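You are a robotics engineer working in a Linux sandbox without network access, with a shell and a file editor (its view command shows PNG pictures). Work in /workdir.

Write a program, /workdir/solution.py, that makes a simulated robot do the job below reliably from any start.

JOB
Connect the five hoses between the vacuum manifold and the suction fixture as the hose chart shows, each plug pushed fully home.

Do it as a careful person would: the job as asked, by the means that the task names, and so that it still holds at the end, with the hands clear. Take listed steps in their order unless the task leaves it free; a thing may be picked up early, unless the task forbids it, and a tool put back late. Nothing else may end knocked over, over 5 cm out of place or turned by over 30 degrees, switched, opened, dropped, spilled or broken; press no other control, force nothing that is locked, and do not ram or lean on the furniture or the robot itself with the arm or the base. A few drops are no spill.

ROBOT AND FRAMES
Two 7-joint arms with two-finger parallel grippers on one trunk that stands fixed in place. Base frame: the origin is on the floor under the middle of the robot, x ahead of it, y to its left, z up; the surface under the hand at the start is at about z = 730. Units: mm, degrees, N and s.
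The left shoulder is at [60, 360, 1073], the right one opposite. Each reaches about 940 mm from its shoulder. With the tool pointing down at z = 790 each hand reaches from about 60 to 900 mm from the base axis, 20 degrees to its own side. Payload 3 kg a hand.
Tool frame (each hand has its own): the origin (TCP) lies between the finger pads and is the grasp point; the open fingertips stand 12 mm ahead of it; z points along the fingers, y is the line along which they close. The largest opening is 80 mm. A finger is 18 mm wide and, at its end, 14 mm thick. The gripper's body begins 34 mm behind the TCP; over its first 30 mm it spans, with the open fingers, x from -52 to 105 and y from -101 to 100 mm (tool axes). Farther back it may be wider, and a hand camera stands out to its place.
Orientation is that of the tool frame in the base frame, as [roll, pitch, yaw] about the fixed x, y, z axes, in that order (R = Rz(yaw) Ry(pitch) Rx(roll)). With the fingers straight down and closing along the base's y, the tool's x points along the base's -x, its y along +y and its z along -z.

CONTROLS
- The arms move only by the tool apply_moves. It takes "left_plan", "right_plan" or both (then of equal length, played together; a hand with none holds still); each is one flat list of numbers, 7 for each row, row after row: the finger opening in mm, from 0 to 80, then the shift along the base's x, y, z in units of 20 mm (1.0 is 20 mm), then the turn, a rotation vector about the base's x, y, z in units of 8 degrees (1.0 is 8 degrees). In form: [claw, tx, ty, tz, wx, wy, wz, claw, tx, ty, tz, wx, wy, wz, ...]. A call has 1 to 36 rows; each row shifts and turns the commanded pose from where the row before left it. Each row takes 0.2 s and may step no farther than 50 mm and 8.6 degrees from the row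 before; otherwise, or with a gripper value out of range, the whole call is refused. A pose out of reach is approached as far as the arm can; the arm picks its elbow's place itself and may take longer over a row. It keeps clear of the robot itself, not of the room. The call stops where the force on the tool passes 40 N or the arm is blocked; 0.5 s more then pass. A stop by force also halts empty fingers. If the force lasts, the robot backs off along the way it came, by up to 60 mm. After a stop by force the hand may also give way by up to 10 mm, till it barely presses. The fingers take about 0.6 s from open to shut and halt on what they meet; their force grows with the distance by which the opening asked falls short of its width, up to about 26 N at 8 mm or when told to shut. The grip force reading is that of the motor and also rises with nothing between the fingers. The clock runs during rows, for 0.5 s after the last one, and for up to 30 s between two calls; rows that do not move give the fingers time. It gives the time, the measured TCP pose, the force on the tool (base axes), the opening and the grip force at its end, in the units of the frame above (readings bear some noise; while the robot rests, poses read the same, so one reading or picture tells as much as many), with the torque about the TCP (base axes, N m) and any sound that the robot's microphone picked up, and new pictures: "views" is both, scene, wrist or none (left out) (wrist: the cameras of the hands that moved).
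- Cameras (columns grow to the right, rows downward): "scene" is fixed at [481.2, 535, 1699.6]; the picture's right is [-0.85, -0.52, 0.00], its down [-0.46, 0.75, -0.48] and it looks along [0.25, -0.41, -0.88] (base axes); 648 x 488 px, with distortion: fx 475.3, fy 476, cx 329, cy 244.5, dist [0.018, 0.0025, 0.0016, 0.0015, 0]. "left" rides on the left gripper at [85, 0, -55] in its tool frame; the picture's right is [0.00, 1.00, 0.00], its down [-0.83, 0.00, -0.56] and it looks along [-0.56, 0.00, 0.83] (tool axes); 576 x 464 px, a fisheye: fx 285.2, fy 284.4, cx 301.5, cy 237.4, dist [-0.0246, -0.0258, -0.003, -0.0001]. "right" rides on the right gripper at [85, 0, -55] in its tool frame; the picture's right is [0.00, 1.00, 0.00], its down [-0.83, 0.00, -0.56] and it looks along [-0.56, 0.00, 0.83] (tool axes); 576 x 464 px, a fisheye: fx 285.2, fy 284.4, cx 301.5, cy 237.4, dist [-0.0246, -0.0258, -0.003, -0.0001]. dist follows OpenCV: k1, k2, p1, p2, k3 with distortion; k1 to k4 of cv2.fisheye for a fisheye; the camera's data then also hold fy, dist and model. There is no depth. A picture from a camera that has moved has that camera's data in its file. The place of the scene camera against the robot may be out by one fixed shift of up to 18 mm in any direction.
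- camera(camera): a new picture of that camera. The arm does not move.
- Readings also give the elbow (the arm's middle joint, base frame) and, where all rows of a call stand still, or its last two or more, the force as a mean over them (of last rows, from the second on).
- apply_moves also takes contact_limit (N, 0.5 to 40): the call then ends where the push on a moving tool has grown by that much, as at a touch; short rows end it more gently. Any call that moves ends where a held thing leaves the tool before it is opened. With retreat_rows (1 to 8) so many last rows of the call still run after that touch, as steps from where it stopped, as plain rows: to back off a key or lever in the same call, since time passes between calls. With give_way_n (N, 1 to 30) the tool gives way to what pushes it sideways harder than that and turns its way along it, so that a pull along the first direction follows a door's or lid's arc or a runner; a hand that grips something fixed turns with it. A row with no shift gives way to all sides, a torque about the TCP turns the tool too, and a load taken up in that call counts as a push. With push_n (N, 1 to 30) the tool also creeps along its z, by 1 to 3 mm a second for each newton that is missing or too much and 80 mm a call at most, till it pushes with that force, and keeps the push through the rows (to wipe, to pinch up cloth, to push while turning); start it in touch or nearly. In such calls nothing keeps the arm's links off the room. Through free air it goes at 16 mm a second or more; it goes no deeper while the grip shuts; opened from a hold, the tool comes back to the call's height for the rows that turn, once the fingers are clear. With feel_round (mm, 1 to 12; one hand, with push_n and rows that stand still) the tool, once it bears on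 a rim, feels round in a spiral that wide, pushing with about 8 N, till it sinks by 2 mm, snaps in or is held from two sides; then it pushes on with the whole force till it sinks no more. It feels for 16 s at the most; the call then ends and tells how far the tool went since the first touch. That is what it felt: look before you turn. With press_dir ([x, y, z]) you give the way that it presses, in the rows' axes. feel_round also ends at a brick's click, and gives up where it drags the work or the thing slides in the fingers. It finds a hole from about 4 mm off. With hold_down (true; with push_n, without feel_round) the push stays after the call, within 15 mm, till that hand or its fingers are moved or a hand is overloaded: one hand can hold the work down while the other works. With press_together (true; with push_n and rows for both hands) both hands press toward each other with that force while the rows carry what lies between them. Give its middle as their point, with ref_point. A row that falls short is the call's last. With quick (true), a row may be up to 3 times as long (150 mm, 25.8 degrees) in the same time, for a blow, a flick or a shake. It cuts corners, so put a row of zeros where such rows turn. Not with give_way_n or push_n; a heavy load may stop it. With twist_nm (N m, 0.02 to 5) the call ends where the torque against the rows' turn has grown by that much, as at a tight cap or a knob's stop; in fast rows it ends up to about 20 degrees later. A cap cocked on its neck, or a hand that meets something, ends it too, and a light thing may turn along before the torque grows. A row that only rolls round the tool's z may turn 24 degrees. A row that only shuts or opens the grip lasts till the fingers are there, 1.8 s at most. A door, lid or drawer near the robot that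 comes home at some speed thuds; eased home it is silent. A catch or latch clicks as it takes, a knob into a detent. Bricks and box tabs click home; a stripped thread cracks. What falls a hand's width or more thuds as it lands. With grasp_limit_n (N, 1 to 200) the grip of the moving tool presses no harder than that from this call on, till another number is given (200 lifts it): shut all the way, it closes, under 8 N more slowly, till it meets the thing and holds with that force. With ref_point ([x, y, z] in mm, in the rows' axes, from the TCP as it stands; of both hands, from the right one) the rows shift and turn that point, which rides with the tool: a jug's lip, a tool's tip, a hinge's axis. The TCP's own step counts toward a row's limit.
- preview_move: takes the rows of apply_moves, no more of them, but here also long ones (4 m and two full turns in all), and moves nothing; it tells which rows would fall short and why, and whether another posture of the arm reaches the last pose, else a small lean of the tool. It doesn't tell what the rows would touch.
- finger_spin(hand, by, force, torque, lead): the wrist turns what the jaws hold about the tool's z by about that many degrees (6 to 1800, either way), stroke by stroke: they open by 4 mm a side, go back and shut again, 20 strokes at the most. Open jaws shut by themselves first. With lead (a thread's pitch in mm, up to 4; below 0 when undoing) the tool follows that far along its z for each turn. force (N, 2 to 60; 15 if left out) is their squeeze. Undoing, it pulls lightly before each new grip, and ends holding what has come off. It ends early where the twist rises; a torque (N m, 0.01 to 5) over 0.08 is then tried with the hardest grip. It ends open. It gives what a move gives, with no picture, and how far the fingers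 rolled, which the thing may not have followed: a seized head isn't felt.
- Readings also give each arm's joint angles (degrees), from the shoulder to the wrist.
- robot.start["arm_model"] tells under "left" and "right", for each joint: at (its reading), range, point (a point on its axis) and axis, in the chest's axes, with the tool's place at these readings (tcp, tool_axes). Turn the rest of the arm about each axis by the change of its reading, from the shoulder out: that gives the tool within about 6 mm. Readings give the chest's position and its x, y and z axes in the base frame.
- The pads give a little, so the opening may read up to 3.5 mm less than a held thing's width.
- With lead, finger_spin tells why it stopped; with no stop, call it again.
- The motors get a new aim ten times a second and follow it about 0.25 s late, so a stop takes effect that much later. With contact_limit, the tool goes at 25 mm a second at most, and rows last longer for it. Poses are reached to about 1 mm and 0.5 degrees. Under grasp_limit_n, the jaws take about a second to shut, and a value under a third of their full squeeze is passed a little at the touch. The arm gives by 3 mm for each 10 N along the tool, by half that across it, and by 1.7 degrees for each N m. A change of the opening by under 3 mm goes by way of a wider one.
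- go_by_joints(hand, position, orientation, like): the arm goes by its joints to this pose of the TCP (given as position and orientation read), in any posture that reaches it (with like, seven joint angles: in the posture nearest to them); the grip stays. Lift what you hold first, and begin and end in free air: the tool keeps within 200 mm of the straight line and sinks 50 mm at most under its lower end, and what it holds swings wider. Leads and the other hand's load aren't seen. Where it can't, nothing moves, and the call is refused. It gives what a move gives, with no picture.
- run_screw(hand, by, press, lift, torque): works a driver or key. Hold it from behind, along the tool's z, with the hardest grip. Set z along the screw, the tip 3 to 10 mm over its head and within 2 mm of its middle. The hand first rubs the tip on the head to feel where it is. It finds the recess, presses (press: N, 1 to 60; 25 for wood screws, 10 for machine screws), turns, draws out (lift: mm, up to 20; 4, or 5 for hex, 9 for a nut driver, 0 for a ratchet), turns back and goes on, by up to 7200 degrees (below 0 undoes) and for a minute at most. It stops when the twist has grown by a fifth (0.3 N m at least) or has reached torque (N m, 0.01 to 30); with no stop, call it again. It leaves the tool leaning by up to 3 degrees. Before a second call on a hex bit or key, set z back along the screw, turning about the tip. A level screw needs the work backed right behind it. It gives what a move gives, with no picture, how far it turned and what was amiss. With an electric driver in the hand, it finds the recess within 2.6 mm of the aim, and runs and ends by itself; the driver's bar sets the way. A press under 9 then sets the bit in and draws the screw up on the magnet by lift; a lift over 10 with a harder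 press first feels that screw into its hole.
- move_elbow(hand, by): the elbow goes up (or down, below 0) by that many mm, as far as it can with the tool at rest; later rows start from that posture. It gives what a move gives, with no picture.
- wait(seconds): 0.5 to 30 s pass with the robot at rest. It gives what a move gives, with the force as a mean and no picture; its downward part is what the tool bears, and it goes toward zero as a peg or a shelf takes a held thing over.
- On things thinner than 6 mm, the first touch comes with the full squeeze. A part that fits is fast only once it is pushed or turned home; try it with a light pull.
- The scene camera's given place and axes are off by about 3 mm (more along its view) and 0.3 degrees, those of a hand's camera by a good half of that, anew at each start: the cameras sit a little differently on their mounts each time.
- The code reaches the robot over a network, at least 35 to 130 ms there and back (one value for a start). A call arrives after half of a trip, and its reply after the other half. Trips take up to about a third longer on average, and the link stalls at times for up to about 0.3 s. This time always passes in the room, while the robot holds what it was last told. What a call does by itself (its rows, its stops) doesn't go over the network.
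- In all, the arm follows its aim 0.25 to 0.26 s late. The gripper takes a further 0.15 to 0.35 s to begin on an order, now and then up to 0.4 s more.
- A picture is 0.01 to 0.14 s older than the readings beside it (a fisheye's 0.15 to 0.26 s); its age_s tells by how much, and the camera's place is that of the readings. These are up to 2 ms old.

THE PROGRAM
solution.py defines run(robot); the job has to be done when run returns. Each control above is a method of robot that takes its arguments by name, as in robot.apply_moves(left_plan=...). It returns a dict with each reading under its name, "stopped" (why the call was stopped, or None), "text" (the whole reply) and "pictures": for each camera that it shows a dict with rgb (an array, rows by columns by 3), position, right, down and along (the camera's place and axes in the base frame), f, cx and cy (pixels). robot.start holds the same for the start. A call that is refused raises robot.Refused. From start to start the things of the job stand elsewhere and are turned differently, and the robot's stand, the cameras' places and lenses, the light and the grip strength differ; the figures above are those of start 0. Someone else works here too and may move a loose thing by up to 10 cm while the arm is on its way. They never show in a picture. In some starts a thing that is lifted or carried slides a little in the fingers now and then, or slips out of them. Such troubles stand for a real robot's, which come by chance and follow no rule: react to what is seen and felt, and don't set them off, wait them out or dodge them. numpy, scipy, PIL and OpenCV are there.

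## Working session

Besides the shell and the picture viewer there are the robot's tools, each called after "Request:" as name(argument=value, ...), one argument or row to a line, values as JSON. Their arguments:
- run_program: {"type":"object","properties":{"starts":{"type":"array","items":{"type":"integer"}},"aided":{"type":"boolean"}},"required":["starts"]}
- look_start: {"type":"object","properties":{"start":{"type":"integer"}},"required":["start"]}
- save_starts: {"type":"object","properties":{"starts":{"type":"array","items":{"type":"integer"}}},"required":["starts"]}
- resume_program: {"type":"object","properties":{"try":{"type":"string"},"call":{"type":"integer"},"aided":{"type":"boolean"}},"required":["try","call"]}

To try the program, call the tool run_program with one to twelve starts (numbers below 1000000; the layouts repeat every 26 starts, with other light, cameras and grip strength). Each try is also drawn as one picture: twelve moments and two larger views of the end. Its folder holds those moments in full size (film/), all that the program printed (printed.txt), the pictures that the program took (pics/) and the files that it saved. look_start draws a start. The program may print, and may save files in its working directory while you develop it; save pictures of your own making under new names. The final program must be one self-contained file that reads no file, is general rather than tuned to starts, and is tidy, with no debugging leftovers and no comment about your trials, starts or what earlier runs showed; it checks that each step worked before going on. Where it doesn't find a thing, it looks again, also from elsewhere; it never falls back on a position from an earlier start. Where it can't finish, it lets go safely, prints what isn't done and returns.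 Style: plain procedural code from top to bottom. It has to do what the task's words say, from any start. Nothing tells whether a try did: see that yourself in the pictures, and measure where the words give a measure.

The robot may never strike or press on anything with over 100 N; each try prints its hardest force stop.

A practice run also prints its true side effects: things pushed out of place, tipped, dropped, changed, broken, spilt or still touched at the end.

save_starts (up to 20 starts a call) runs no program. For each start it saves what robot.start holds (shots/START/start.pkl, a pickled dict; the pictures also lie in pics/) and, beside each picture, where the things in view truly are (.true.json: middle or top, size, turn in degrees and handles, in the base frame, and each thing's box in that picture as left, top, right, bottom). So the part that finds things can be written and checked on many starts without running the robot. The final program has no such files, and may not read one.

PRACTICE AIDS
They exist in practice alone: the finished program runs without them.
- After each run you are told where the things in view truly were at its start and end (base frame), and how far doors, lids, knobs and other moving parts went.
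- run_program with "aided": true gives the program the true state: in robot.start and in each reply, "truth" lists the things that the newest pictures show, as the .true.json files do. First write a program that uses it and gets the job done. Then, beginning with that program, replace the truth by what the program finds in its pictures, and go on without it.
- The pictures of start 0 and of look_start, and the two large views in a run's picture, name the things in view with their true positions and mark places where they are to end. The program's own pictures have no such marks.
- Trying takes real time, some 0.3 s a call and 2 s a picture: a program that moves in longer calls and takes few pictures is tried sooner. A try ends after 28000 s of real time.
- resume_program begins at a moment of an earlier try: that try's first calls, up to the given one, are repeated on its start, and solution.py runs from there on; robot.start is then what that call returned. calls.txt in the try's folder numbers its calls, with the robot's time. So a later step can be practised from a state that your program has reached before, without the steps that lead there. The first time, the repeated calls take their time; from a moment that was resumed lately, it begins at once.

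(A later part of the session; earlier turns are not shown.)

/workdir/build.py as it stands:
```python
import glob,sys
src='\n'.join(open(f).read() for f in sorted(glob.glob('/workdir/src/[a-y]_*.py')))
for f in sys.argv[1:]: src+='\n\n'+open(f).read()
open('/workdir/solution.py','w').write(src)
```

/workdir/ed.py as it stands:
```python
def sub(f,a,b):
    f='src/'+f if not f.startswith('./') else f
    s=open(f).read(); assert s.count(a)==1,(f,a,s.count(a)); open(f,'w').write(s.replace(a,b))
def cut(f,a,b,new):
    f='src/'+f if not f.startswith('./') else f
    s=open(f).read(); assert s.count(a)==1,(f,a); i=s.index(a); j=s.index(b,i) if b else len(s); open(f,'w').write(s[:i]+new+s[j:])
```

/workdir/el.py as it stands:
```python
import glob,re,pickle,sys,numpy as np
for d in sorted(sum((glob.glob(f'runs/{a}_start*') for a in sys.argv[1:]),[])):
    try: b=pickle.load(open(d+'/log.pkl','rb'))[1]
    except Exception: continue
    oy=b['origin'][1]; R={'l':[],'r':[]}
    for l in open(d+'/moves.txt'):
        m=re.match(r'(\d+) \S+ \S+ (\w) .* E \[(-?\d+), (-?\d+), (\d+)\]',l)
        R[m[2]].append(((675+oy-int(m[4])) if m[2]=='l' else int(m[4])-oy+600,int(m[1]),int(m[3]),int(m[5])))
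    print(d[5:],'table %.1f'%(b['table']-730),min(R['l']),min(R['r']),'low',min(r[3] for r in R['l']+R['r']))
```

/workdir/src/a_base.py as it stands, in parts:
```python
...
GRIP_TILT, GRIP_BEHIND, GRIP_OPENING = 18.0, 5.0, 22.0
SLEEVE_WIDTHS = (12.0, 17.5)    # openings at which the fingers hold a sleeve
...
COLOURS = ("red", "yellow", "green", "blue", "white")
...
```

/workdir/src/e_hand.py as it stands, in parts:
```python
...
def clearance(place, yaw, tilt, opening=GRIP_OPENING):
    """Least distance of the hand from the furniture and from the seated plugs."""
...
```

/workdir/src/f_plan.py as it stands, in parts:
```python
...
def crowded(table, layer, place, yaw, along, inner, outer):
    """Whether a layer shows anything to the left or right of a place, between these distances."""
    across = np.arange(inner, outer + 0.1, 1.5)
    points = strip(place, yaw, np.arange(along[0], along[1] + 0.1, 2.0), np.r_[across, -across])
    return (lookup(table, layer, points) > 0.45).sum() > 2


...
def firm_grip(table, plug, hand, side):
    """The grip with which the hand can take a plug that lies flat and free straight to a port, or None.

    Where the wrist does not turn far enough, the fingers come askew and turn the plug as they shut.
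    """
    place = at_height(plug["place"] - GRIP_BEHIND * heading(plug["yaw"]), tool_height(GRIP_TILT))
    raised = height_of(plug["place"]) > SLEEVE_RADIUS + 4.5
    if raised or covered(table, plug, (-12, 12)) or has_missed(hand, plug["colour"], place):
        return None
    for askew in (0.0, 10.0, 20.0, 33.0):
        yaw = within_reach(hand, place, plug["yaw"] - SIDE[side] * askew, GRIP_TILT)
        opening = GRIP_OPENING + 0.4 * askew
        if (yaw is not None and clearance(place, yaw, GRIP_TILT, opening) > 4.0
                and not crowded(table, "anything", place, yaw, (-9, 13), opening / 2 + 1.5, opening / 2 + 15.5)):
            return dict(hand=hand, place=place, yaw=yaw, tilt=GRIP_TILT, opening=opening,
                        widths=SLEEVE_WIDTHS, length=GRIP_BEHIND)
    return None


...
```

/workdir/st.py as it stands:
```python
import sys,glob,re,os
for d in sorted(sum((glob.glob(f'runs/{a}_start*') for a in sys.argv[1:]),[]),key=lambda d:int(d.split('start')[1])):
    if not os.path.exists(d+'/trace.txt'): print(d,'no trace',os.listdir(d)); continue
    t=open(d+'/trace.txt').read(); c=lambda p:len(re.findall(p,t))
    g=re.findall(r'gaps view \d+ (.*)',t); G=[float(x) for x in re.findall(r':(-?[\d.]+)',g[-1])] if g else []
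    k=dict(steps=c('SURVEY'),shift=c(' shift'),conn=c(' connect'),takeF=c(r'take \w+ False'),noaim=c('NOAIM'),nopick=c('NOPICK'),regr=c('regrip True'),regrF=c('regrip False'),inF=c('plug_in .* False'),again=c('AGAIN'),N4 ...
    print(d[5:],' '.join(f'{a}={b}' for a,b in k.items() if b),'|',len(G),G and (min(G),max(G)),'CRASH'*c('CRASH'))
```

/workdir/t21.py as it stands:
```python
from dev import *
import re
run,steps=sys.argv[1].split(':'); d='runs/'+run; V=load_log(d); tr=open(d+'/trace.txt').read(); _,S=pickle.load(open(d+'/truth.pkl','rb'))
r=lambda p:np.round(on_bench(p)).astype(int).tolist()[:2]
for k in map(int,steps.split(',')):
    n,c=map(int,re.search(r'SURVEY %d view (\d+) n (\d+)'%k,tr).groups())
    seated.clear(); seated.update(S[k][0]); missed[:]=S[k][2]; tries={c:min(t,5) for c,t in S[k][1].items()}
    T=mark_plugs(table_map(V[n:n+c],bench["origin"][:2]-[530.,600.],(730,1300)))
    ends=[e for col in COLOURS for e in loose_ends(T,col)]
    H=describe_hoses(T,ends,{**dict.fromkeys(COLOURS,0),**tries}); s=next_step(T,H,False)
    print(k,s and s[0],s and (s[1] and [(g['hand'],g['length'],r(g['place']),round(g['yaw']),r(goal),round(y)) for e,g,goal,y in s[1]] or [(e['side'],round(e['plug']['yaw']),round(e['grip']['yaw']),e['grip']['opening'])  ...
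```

```bash
cd /workdir && python3 - <<'E'
from ed import *
sub('f_plan.py','''        if (yaw is not None and clearance(place, yaw, GRIP_TILT, opening) > 4.0
                and not crowded(table, "anything", place, yaw, (-9, 13), opening / 2 + 1.5, opening / 2 + 15.5)):
            return dict(hand=hand, place=place, yaw=yaw, tilt=GRIP_TILT, opening=opening,
                        widths=SLEEVE_WIDTHS, length=GRIP_BEHIND)
''','''        if yaw is None or clearance(place, yaw, GRIP_TILT, opening) <= 4.0:
            continue
        under_fingers = crowded(table, "anything", place, yaw, (-9, 13), opening / 2 + 1.5, opening / 2 + 15.5)
        between = askew > 0 and any(crowded(table, other, place, yaw, (-9, 13), 0.0, opening / 2)
                                    for other in COLOURS if other != plug["colour"])
        if not under_fingers and not between:
            return dict(hand=hand, place=place, yaw=yaw, tilt=GRIP_TILT, opening=opening,
                        widths=SLEEVE_WIDTHS, length=GRIP_BEHIND)
''')
E
OMP_NUM_THREADS=1 python3 t21.py 030_start88:5,27; python3 build.py dbg.py && python3 -c "import solution" && awk 'length>120' src/*.py
```

```text
5 yellow [('left', 91, 91, 22.0), ('right', -85, -52, 35.2)]
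27 white [('left', 0.0, [121, 226], -47, [187, 276], 43), ('right', 0.0, [287, -210], 68, [241, -241], 84)]
```

Request:
run_program(
  starts=[88,114,140,106,115,116,108,112,104],
  aided=true,
)

```text
start 88: the program ran to its end; ended at 1041 s after 591 calls; force stops 0; side effects: none; picture: runs/031_start88/film.png
truly, at the start (base frame, mm): red hose middle [482.0, 186.0, 735.0]; red hose plug middle [499.0, 454.0, 738.0], turned -2.0 degrees; red hose plug middle [427.0, -74.0, 738.0], turned 159.0 degrees; yellow hose middle [583.0, 184.0, 734.0]; yellow hose plug middle [567.0, 453.0, 738.0], turned -179.0 degrees; yellow hose plug middle [600.0, -84.0, 738.0], turned 10.0 degrees; green hose middle [470.0, 83.0, 737.0]; green hose plug middle [482.0, 349.0, 738.0], turned 4.0 degrees; green hose plug middle [411.0, -179.0, 738.0], turned 165.0 degrees; blue hose middle [662.0, 191.0, 736.0]; blue hose plug middle [688.0, 457.0, 738.0], turned -1.0 degrees; blue hose plug middle [579.0, -61.0, 739.0], turned 180.0 degrees; white hose middle [644.0, 58.0, 734.0]; white hose plug middle [606.0, 324.0, 738.0], turned 7.0 degrees; white hose plug middle [690.0, -206.0, 738.0], turned 35.0 degrees
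truly, at the end (base frame, mm): red hose middle [590.0, 185.0, 763.0]; red hose plug middle [696.0, 360.0, 770.0], turned -89.0 degrees; red hose plug middle [696.0, 5.0, 770.0], turned -88.0 degrees; yellow hose middle [569.0, 184.0, 748.0]; yellow hose plug middle [696.0, 315.0, 770.0], turned 84.0 degrees; yellow hose plug middle [696.0, 50.0, 770.0], turned 95.0 degrees; green hose middle [595.0, 87.0, 759.0]; green hose plug middle [696.0, 270.0, 770.0], turned -92.0 degrees; green hose plug middle [696.0, -85.0, 770.0], turned -90.0 degrees; blue hose middle [568.0, 95.0, 748.0]; blue hose plug middle [696.0, 225.0, 770.0], turned -90.0 degrees; blue hose plug middle [696.0, -40.0, 770.0], turned -91.0 degrees; white hose middle [576.0, 26.0, 751.0]; white hose plug middle [696.0, 180.0, 770.0], turned 87.0 degrees; white hose plug middle [696.0, -130.0, 770.0], turned -100.0 degrees

start 114: the program ran to its end; ended at 1460 s after 813 calls; force stops 0; side effects: none; picture: runs/031_start114/film.png
truly, at the start (base frame, mm): red hose middle [482.0, 186.0, 735.0]; red hose plug middle [499.0, 454.0, 738.0], turned -2.0 degrees; red hose plug middle [427.0, -74.0, 738.0], turned 159.0 degrees; yellow hose middle [583.0, 184.0, 734.0]; yellow hose plug middle [567.0, 453.0, 738.0], turned -179.0 degrees; yellow hose plug middle [600.0, -84.0, 738.0], turned 10.0 degrees; green hose middle [470.0, 83.0, 737.0]; green hose plug middle [482.0, 349.0, 738.0], turned 4.0 degrees; green hose plug middle [411.0, -179.0, 738.0], turned 165.0 degrees; blue hose middle [662.0, 191.0, 736.0]; blue hose plug middle [688.0, 457.0, 738.0], turned -1.0 degrees; blue hose plug middle [579.0, -61.0, 739.0], turned 180.0 degrees; white hose middle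 [644.0, 58.0, 734.0]; white hose plug middle [606.0, 324.0, 738.0], turned 7.0 degrees; white hose plug middle [690.0, -206.0, 738.0], turned 35.0 degrees
truly, at the end (base frame, mm): red hose middle [585.0, 178.0, 759.0]; red hose plug middle [696.0, 359.0, 770.0], turned -84.0 degrees; red hose plug middle [696.0, 5.0, 770.0], turned 89.0 degrees; yellow hose middle [568.0, 183.0, 750.0]; yellow hose plug middle [696.0, 315.0, 770.0], turned -65.0 degrees; yellow hose plug middle [696.0, 50.0, 770.0], turned 95.0 degrees; green hose middle [585.0, 94.0, 765.0]; green hose plug middle [696.0, 270.0, 770.0], turned 162.0 degrees; green hose plug middle [696.0, -85.0, 770.0], turned -89.0 degrees; blue hose middle [569.0, 96.0, 748.0]; blue hose plug middle [696.0, 225.0, 770.0], turned -80.0 degrees; blue hose plug middle [696.0, -40.0, 770.0], turned 96.0 degrees; white hose middle [577.0, 26.0, 752.0]; white hose plug middle [696.0, 180.0, 770.0], turned 90.0 degrees; white hose plug middle [696.0, -130.0, 770.0], turned 90.0 degrees

start 140: the program ran to its end; ended at 767 s after 442 calls; force stops 0; side effects: none; picture: runs/031_start140/film.png
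truly, at the start (base frame, mm): red hose middle [482.0, 186.0, 735.0]; red hose plug middle [499.0, 454.0, 738.0], turned -2.0 degrees; red hose plug middle [427.0, -74.0, 738.0], turned 159.0 degrees; yellow hose middle [583.0, 184.0, 734.0]; yellow hose plug middle [567.0, 453.0, 738.0], turned -179.0 degrees; yellow hose plug middle [600.0, -84.0, 738.0], turned 10.0 degrees; green hose middle [470.0, 83.0, 737.0]; green hose plug middle [482.0, 349.0, 738.0], turned 4.0 degrees; green hose plug middle [411.0, -179.0, 738.0], turned 165.0 degrees; blue hose middle [662.0, 191.0, 736.0]; blue hose plug middle [687.0, 457.0, 738.0], turned -1.0 degrees; blue hose plug middle [579.0, -61.0, 739.0], turned 180.0 degrees; white hose middle [644.0, 59.0, 734.0]; white hose plug middle [606.0, 324.0, 738.0], turned 7.0 degrees; white hose plug middle [690.0, -206.0, 738.0], turned 35.0 degrees
truly, at the end (base frame, mm): red hose middle [586.0, 179.0, 761.0]; red hose plug middle [696.0, 360.0, 770.0], turned -90.0 degrees; red hose plug middle [696.0, 5.0, 770.0], turned -90.0 degrees; yellow hose middle [568.0, 184.0, 751.0]; yellow hose plug middle [696.0, 315.0, 770.0], turned -84.0 degrees; yellow hose plug middle [696.0, 50.0, 770.0], turned 96.0 degrees; green hose middle [591.0, 104.0, 762.0]; green hose plug middle [696.0, 270.0, 770.0], turned -90.0 degrees; green hose plug middle [696.0, -85.0, 770.0], turned -91.0 degrees; blue hose middle [569.0, 94.0, 748.0]; blue hose plug middle [696.0, 225.0, 770.0], turned -85.0 degrees; blue hose plug middle [696.0, -40.0, 770.0], turned 95.0 degrees; white hose middle [574.0, 24.0, 754.0]; white hose plug middle [696.0, 180.0, 770.0], turned -90.0 degrees; white hose plug middle [696.0, -130.0, 770.0], turned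 -91.0 degrees

start 106: the program ran to its end; ended at 1258 s after 742 calls; force stops 0; side effects: none; picture: runs/031_start106/film.png
truly, at the start (base frame, mm): red hose middle [645.0, 231.0, 741.0]; red hose plug middle [455.0, 412.0, 738.0], turned 35.0 degrees; red hose plug middle [885.0, 145.0, 738.0], turned -88.0 degrees; yellow hose middle [731.0, 175.0, 734.0]; yellow hose plug middle [682.0, 439.0, 738.0], turned 32.0 degrees; yellow hose plug middle [737.0, -92.0, 738.0], turned 3.0 degrees; green hose middle [564.0, 51.0, 735.0]; green hose plug middle [676.0, 287.0, 746.0], turned -32.0 degrees; green hose plug middle [545.0, -210.0, 738.0], turned -172.0 degrees; blue hose middle [686.0, 74.0, 734.0]; blue hose plug middle [677.0, 342.0, 738.0], turned 20.0 degrees; blue hose plug middle [710.0, -193.0, 738.0], turned 7.0 degrees; white hose middle [622.0, 158.0, 734.0]; white hose plug middle [625.0, 427.0, 738.0], turned 5.0 degrees; white hose plug middle [617.0, -111.0, 738.0], turned 168.0 degrees
truly, at the end (base frame, mm): red hose middle [637.0, 181.0, 754.0]; red hose plug middle [746.0, 360.0, 770.0], turned -87.0 degrees; red hose plug middle [746.0, 5.0, 770.0], turned -92.0 degrees; yellow hose middle [620.0, 182.0, 749.0]; yellow hose plug middle [746.0, 315.0, 770.0], turned 90.0 degrees; yellow hose plug middle [746.0, 50.0, 770.0], turned 90.0 degrees; green hose middle [636.0, 94.0, 753.0]; green hose plug middle [746.0, 270.0, 770.0], turned -88.0 degrees; green hose plug middle [746.0, -85.0, 770.0], turned 101.0 degrees; blue hose middle [618.0, 93.0, 753.0]; blue hose plug middle [746.0, 225.0, 770.0], turned -87.0 degrees; blue hose plug middle [746.0, -40.0, 770.0], turned 97.0 degrees; white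 hose middle [626.0, 24.0, 751.0]; white hose plug middle [746.0, 180.0, 770.0], turned -89.0 degrees; white hose plug middle [746.0, -130.0, 770.0], turned -94.0 degrees

start 115: the program ran to its end; ended at 848 s after 487 calls; force stops 0; side effects: none; picture: runs/031_start115/film.png
truly, at the start (base frame, mm): red hose middle [589.0, 164.0, 735.0]; red hose plug middle [599.0, 432.0, 738.0], turned 177.0 degrees; red hose plug middle [528.0, -91.0, 738.0], turned -47.0 degrees; yellow hose middle [658.0, 99.0, 734.0]; yellow hose plug middle [661.0, 368.0, 738.0], turned 32.0 degrees; yellow hose plug middle [654.0, -170.0, 738.0], turned 28.0 degrees; green hose middle [420.0, -13.0, 734.0]; green hose plug middle [431.0, 256.0, 738.0], turned 2.0 degrees; green hose plug middle [409.0, -282.0, 738.0], turned 167.0 degrees; blue hose middle [607.0, -9.0, 735.0]; blue hose plug middle [647.0, 253.0, 738.0], turned -28.0 degrees; blue hose plug middle [613.0, -276.0, 738.0], turned -179.0 degrees; white hose middle [539.0, -48.0, 734.0]; white hose plug middle [532.0, 221.0, 738.0], turned 7.0 degrees; white hose plug middle [545.0, -317.0, 738.0], turned 175.0 degrees
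truly, at the end (base frame, mm): red hose middle [587.0, 84.0, 759.0]; red hose plug middle [696.0, 260.0, 770.0], turned -101.0 degrees; red hose plug middle [696.0, -95.0, 770.0], turned -87.0 degrees; yellow hose middle [567.0, 83.0, 749.0]; yellow hose plug middle [696.0, 215.0, 770.0], turned -89.0 degrees; yellow hose plug middle [696.0, -50.0, 770.0], turned -90.0 degrees; green hose middle [586.0, -7.0, 761.0]; green hose plug middle [696.0, 170.0, 770.0], turned 93.0 degrees; green hose plug middle [696.0, -185.0, 770.0], turned 80.0 degrees; blue hose middle [568.0, -10.0, 753.0]; blue hose plug middle [696.0, 125.0, 770.0], turned -91.0 degrees; blue hose plug middle [696.0, -140.0, 770.0], turned -90.0 degrees; white hose middle [575.0, -75.0, 754.0]; white hose plug middle [696.0, 80.0, 770.0], turned -81.0 degrees; white hose plug middle [696.0, -230.0, 770.0], turned 86.0 degrees

start 116: the program ran to its end; ended at 865 s after 482 calls; force stops 0; side effects: none; picture: runs/031_start116/film.png
truly, at the start (base frame, mm): red hose middle [543.0, 47.0, 734.0]; red hose plug middle [490.0, 311.0, 738.0], turned 110.0 degrees; red hose plug middle [600.0, -216.0, 738.0], turned 30.0 degrees; yellow hose middle [707.0, 55.0, 735.0]; yellow hose plug middle [749.0, 321.0, 738.0], turned 171.0 degrees; yellow hose plug middle [659.0, -209.0, 738.0], turned -12.0 degrees; green hose middle [594.0, -108.0, 734.0]; green hose plug middle [536.0, 155.0, 738.0], turned 16.0 degrees; green hose plug middle [648.0, -372.0, 738.0], turned -171.0 degrees; blue hose middle [723.0, 80.0, 735.0]; blue hose plug middle [682.0, 346.0, 738.0], turned 8.0 degrees; blue hose plug middle [771.0, -184.0, 738.0], turned -169.0 degrees; white hose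 middle [737.0, -11.0, 734.0]; white hose plug middle [775.0, 255.0, 738.0], turned 167.0 degrees; white hose plug middle [705.0, -278.0, 738.0], turned 1.0 degrees
truly, at the end (base frame, mm): red hose middle [686.0, 81.0, 757.0]; red hose plug middle [796.0, 260.0, 770.0], turned -89.0 degrees; red hose plug middle [796.0, -95.0, 770.0], turned -89.0 degrees; yellow hose middle [668.0, 82.0, 756.0]; yellow hose plug middle [796.0, 215.0, 770.0], turned 103.0 degrees; yellow hose plug middle [796.0, -50.0, 770.0], turned -79.0 degrees; green hose middle [688.0, -9.0, 749.0]; green hose plug middle [796.0, 170.0, 770.0], turned 93.0 degrees; green hose plug middle [796.0, -185.0, 770.0], turned 82.0 degrees; blue hose middle [669.0, -5.0, 749.0]; blue hose plug middle [796.0, 125.0, 770.0], turned -89.0 degrees; blue hose plug middle [796.0, -140.0, 770.0], turned -88.0 degrees; white hose middle [677.0, -76.0, 755.0]; white hose plug middle [796.0, 80.0, 770.0], turned 91.0 degrees; white hose plug middle [796.0, -230.0, 770.0], turned 90.0 degrees

start 108: the program ran to its end; ended at 762 s after 437 calls; force stops 0; side effects: none; picture: runs/031_start108/film.png
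truly, at the start (base frame, mm): red hose middle [563.0, 81.0, 736.0]; red hose plug middle [487.0, 338.0, 738.0], turned 19.0 degrees; red hose plug middle [614.0, -183.0, 738.0], turned -172.0 degrees; yellow hose middle [677.0, 147.0, 734.0]; yellow hose plug middle [652.0, 415.0, 738.0], turned 15.0 degrees; yellow hose plug middle [702.0, -121.0, 738.0], turned 70.0 degrees; green hose middle [552.0, 7.0, 734.0]; green hose plug middle [528.0, 274.0, 739.0], turned -156.0 degrees; green hose plug middle [598.0, -258.0, 738.0], turned 11.0 degrees; blue hose middle [734.0, -1.0, 734.0]; blue hose plug middle [760.0, 266.0, 738.0], turned 8.0 degrees; blue hose plug middle [708.0, -269.0, 738.0], turned 6.0 degrees; white hose middle [580.0, 81.0, 735.0]; white hose plug middle [596.0, 345.0, 738.0], turned -172.0 degrees; white hose plug middle [492.0, -169.0, 738.0], turned -38.0 degrees
truly, at the end (base frame, mm): red hose middle [686.0, 82.0, 758.0]; red hose plug middle [796.0, 260.0, 770.0], turned 90.0 degrees; red hose plug middle [796.0, -95.0, 770.0], turned 107.0 degrees; yellow hose middle [668.0, 84.0, 749.0]; yellow hose plug middle [796.0, 215.0, 770.0], turned -88.0 degrees; yellow hose plug middle [796.0, -50.0, 770.0], turned -91.0 degrees; green hose middle [685.0, -9.0, 760.0]; green hose plug middle [796.0, 169.0, 770.0], turned -90.0 degrees; green hose plug middle [796.0, -185.0, 770.0], turned -90.0 degrees; blue hose middle [669.0, -7.0, 748.0]; blue hose plug middle [796.0, 125.0, 770.0], turned 90.0 degrees; blue hose plug middle [796.0, -140.0, 770.0], turned 90.0 degrees; white hose middle [676.0, -77.0, 756.0]; white hose plug middle [796.0, 80.0, 770.0], turned 99.0 degrees; white hose plug middle [796.0, -230.0, 770.0], turned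 -91.0 degrees

start 112: the program ran to its end; ended at 1522 s after 853 calls; force stops 0; side effects: none; picture: runs/031_start112/film.png
truly, at the start (base frame, mm): red hose middle [693.0, 190.0, 734.0]; red hose plug middle [678.0, 458.0, 738.0], turned 25.0 degrees; red hose plug middle [708.0, -79.0, 738.0], turned 14.0 degrees; yellow hose middle [594.0, 140.0, 734.0]; yellow hose plug middle [555.0, 407.0, 738.0], turned 18.0 degrees; yellow hose plug middle [632.0, -126.0, 738.0], turned 75.0 degrees; green hose middle [462.0, 86.0, 734.0]; green hose plug middle [413.0, 351.0, 738.0], turned 15.0 degrees; green hose plug middle [510.0, -178.0, 738.0], turned -180.0 degrees; blue hose middle [725.0, -6.0, 734.0]; blue hose plug middle [714.0, 263.0, 738.0], turned 16.0 degrees; blue hose plug middle [737.0, -274.0, 738.0], turned 14.0 degrees; white hose middle [539.0, 64.0, 734.0]; white hose plug middle [517.0, 332.0, 738.0], turned 9.0 degrees; white hose plug middle [561.0, -204.0, 738.0], turned 174.0 degrees
truly, at the end (base frame, mm): red hose middle [636.0, 132.0, 755.0]; red hose plug middle [746.0, 310.0, 770.0], turned -90.0 degrees; red hose plug middle [746.0, -45.0, 770.0], turned -89.0 degrees; yellow hose middle [617.0, 132.0, 751.0]; yellow hose plug middle [746.0, 265.0, 770.0], turned 89.0 degrees; yellow hose plug middle [746.0, 0.0, 770.0], turned 92.0 degrees; green hose middle [636.0, 41.0, 759.0]; green hose plug middle [746.0, 220.0, 770.0], turned 85.0 degrees; green hose plug middle [746.0, -135.0, 770.0], turned -96.0 degrees; blue hose middle [620.0, 41.0, 750.0]; blue hose plug middle [746.0, 175.0, 770.0], turned 92.0 degrees; blue hose plug middle [746.0, -90.0, 770.0], turned 88.0 degrees; white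 hose middle [626.0, -25.0, 752.0]; white hose plug middle [746.0, 130.0, 770.0], turned 86.0 degrees; white hose plug middle [746.0, -180.0, 770.0], turned 91.0 degrees

start 104: the program ran to its end; ended at 725 s after 418 calls; force stops 0; side effects: none; picture: runs/031_start104/film.png
truly, at the start (base frame, mm): red hose middle [548.0, 139.0, 735.0]; red hose plug middle [542.0, 408.0, 738.0], turned 2.0 degrees; red hose plug middle [527.0, -127.0, 738.0], turned 169.0 degrees; yellow hose middle [702.0, 111.0, 734.0]; yellow hose plug middle [720.0, 379.0, 738.0], turned -1.0 degrees; yellow hose plug middle [663.0, -155.0, 738.0], turned 166.0 degrees; green hose middle [564.0, 37.0, 736.0]; green hose plug middle [652.0, 287.0, 738.0], turned -32.0 degrees; green hose plug middle [524.0, -227.0, 738.0], turned 171.0 degrees; blue hose middle [746.0, -25.0, 734.0]; blue hose plug middle [737.0, 244.0, 738.0], turned 17.0 degrees; blue hose plug middle [755.0, -294.0, 738.0], turned 14.0 degrees; white hose middle [689.0, -52.0, 735.0]; white hose plug middle [634.0, 211.0, 738.0], turned -169.0 degrees; white hose plug middle [731.0, -317.0, 738.0], turned 8.0 degrees
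truly, at the end (base frame, mm): red hose middle [689.0, 91.0, 761.0]; red hose plug middle [796.0, 260.0, 770.0], turned -90.0 degrees; red hose plug middle [796.0, -95.0, 770.0], turned -89.0 degrees; yellow hose middle [669.0, 84.0, 748.0]; yellow hose plug middle [796.0, 215.0, 770.0], turned -88.0 degrees; yellow hose plug middle [796.0, -50.0, 770.0], turned -104.0 degrees; green hose middle [702.0, -13.0, 760.0]; green hose plug middle [796.0, 170.0, 770.0], turned -89.0 degrees; green hose plug middle [796.0, -185.0, 770.0], turned -91.0 degrees; blue hose middle [668.0, -9.0, 747.0]; blue hose plug middle [796.0, 125.0, 770.0], turned -89.0 degrees; blue hose plug middle [796.0, -140.0, 770.0], turned -91.0 degrees; white hose middle [676.0, -75.0, 752.0]; white hose plug middle [796.0, 80.0, 770.0], turned 86.0 degrees; white hose plug middle [796.0, -230.0, 770.0], turned 87.0 degrees
```

```bash
cd /workdir; cp -r src old/src_v5c; python3 st.py 031; python3 el.py 031 | sed 's/np.float64//g; s/\(\.[0-9]\)[0-9]*/\1/g' | awk '{print $1,$8,$NF}' | tr '\n' ' '; cat > steps.sh <<'E'
grep -E "SURVEY|connect|shift|lift|NO|IDLE|LOST|take .* False|regrip False|plug_in .* False" runs/$1/trace.txt | sed "s/ view.*//; s/open [0-9.]* //; s/SURVEY /#/; s/\[('.*//; s/ tilt.*//" | tr -s ' ' | tr -d "'" | tr '\n' ' ' | sed 's/#/\n#/g' | cut -c1-150
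E
chmod +x steps.sh; ./steps.sh 031_start112; python3 sv.py 031_start112:1-20 3.6
```

```text
031_start88 steps=14 shift=4 conn=7 nopick=2 regr=1 again=3 | 10 (-1.5, -0.25) 
031_start104 steps=9 shift=2 conn=5 again=1 | 10 (-1.5, 0.5) 
031_start106 steps=19 shift=7 conn=7 takeF=1 noaim=1 nopick=2 regr=2 shared=1 | 10 (-1.0, 0.75) 
031_start108 steps=8 shift=1 conn=5 regr=3 again=2 | 10 (-1.5, -0.5) 
031_start112 steps=21 shift=6 conn=9 takeF=3 nopick=4 again=3 shared=2 | 10 (-0.75, 0.5) 
031_start114 steps=23 shift=11 conn=9 noaim=2 nopick=3 regr=2 regrF=1 again=2 | 10 (-0.75, 0.75) 
031_start115 steps=10 shift=2 conn=5 regr=2 again=1 | 10 (-0.75, 1.0) 
031_start116 steps=11 shift=4 conn=6 takeF=1 nopick=1 regr=2 again=2 short=1 shared=1 | 10 (-2.0, 0.0) 
031_start140 steps=9 shift=2 conn=5 regr=1 | 10 (-1.75, 0.0) 
031_start104 ((216.1), 1111 031_start106 ((108.6), 1150 031_start108 ((223.6), 1131 031_start112 ((117.5), 1168 031_start114 ((116.9), 1150 031_start115 ((206.6), 1177 031_start116 ((207.0), 1128 031_start140 ((130.8), 1172 031_start88 ((105.4), 1172 
#1  shift rr L len 120 [50, -19, 14] -77 to [146, -19] -101 SHARED 
#2  shift rb R len 190 [125, -152, 14] -76 to [327, -281] -76 SHARED 
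#3  connect blue   take left False  NOPICK left blue 
#4  shift lb R len 0 [205, 28, 19] 56 to [265, 64] 88   take right False 
#5  shift rb R len 0 [291, -468, 16] -77 to [351, -456] -108  
#6  connect blue   take left False  NOPICK left blue 
#7  shift lb R len -6 [202, 51, 19] 62 to [261, 99] 82  
#8  connect blue  
#9  lift ly L len 0 [186, 175, 19] 80 to [275, 187] 90   lift ry R len 0 [345, -328, 16] 79 to [275, -340] 90  
#10  lift lr L len 0 [164, 327, 16] 58 to [309, 364] 90   lift rr R len 0 [194, -158, 19] -63 to [309, -156] -90  
#11  connect white  
#12  connect yellow  
#13  lift lr L len 0 [321, 381, 16] -58 to [287, 378] -96   lift rr R len 0 [287, -102, 19] 59 to [341, -139] 84  
#14  lift lr L len 0 [298, 366, 16] -64 to [289, 342] -96   lift rr R len 0 [315, -119, 16] 57 to [344, -175] 84  
#15  lift lr L len 0 [293, 340, 16] -62 to [292, 307] -96   lift rr R len 0 [324, -144, 16] 57 to [346, -210] 84  
#16  lift lr L len 0 [291, 312, 16] -61 to [273, 269] -96   lift rr R len 0 [329, -170, 16] 59 to [327, -248] 84  
#17  connect red   NOPICK right red 
#18  connect green  
#19  connect red   NOPICK right red 
#20  shift lr L len 0 [201, 274, 16] -80 to [189, 358] -98  
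#21  connect red  
```

View /workdir/v/a.png

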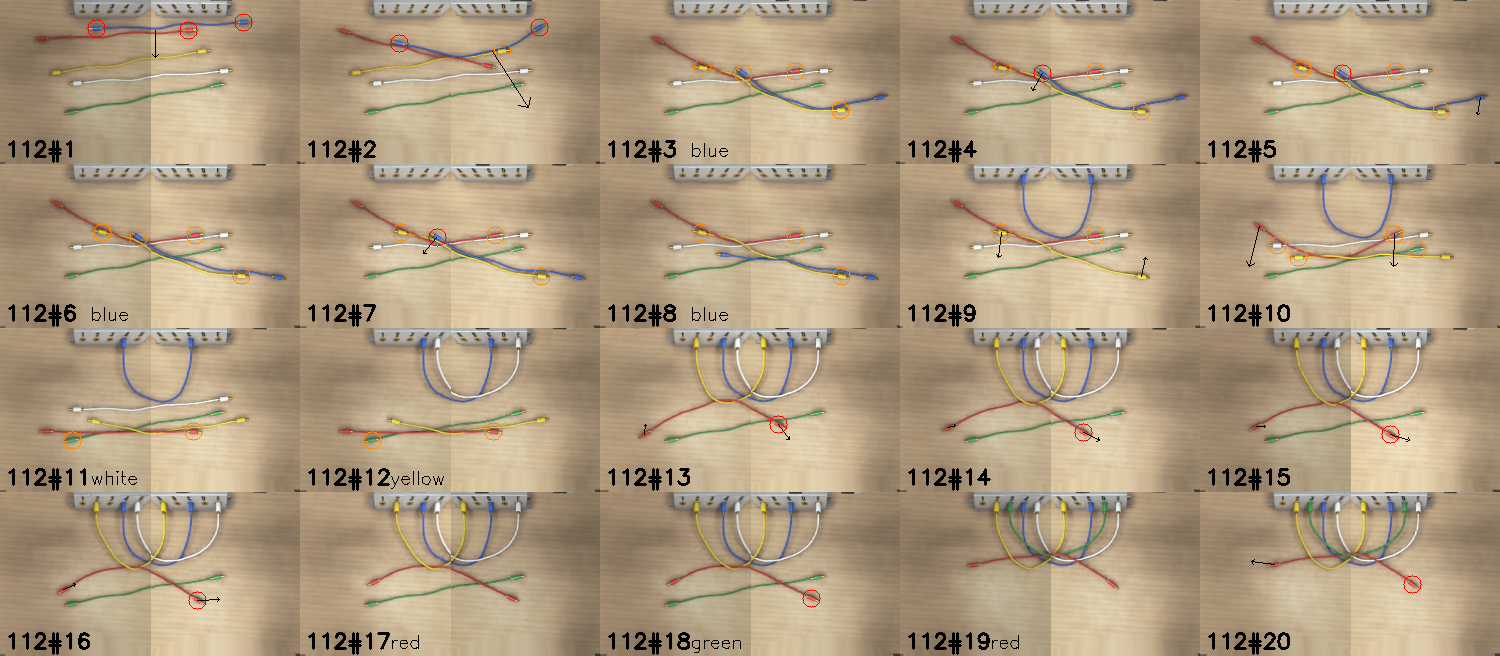

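```bash
cd /workdir && ls && wc -l src/*.py && cat build.py
```

```text
build.py
cr.py
dbg.py
dev.py
e1.py
e2.py
e3.py
e4.py
e5.py
ed.py
el.py
explib.py
fault.py
geo.py
ik.py
ik2.py
ik3.py
m1.py
m2.py
m3.py
m4.py
m5.py
m6.py
m7.py
m8.py
mem.py
montage.py
old
pics
runs
shifts.pkl
shots
show.py
solution.py
src
st.py
start0
steps.sh
sv.py
t1.py
t10.py
t11.py
t12.py
t13.py
t14.py
t15.py
t16.py
t17.py
t18.py
t19.py
t2.py
t20.py
t21.py
t3.py
t4.py
t5.py
t6.py
t7.py
t8.py
t9.py
tr.sh
v
x_elbow.py
x_few.py
x_lift.py
x_reach.py
x_room.py
x_survey.py
  314 src/a_base.py
  154 src/b_ports.py
   95 src/c_chart.py
  228 src/d_table.py
  185 src/e_hand.py
  356 src/f_plan.py
  232 src/g_act.py
  143 src/h_main.py
 1707 total
import glob,sys
src='\n'.join(open(f).read() for f in sorted(glob.glob('/workdir/src/[a-y]_*.py')))
for f in sys.argv[1:]: src+='\n\n'+open(f).read()
open('/workdir/solution.py','w').write(src)
```

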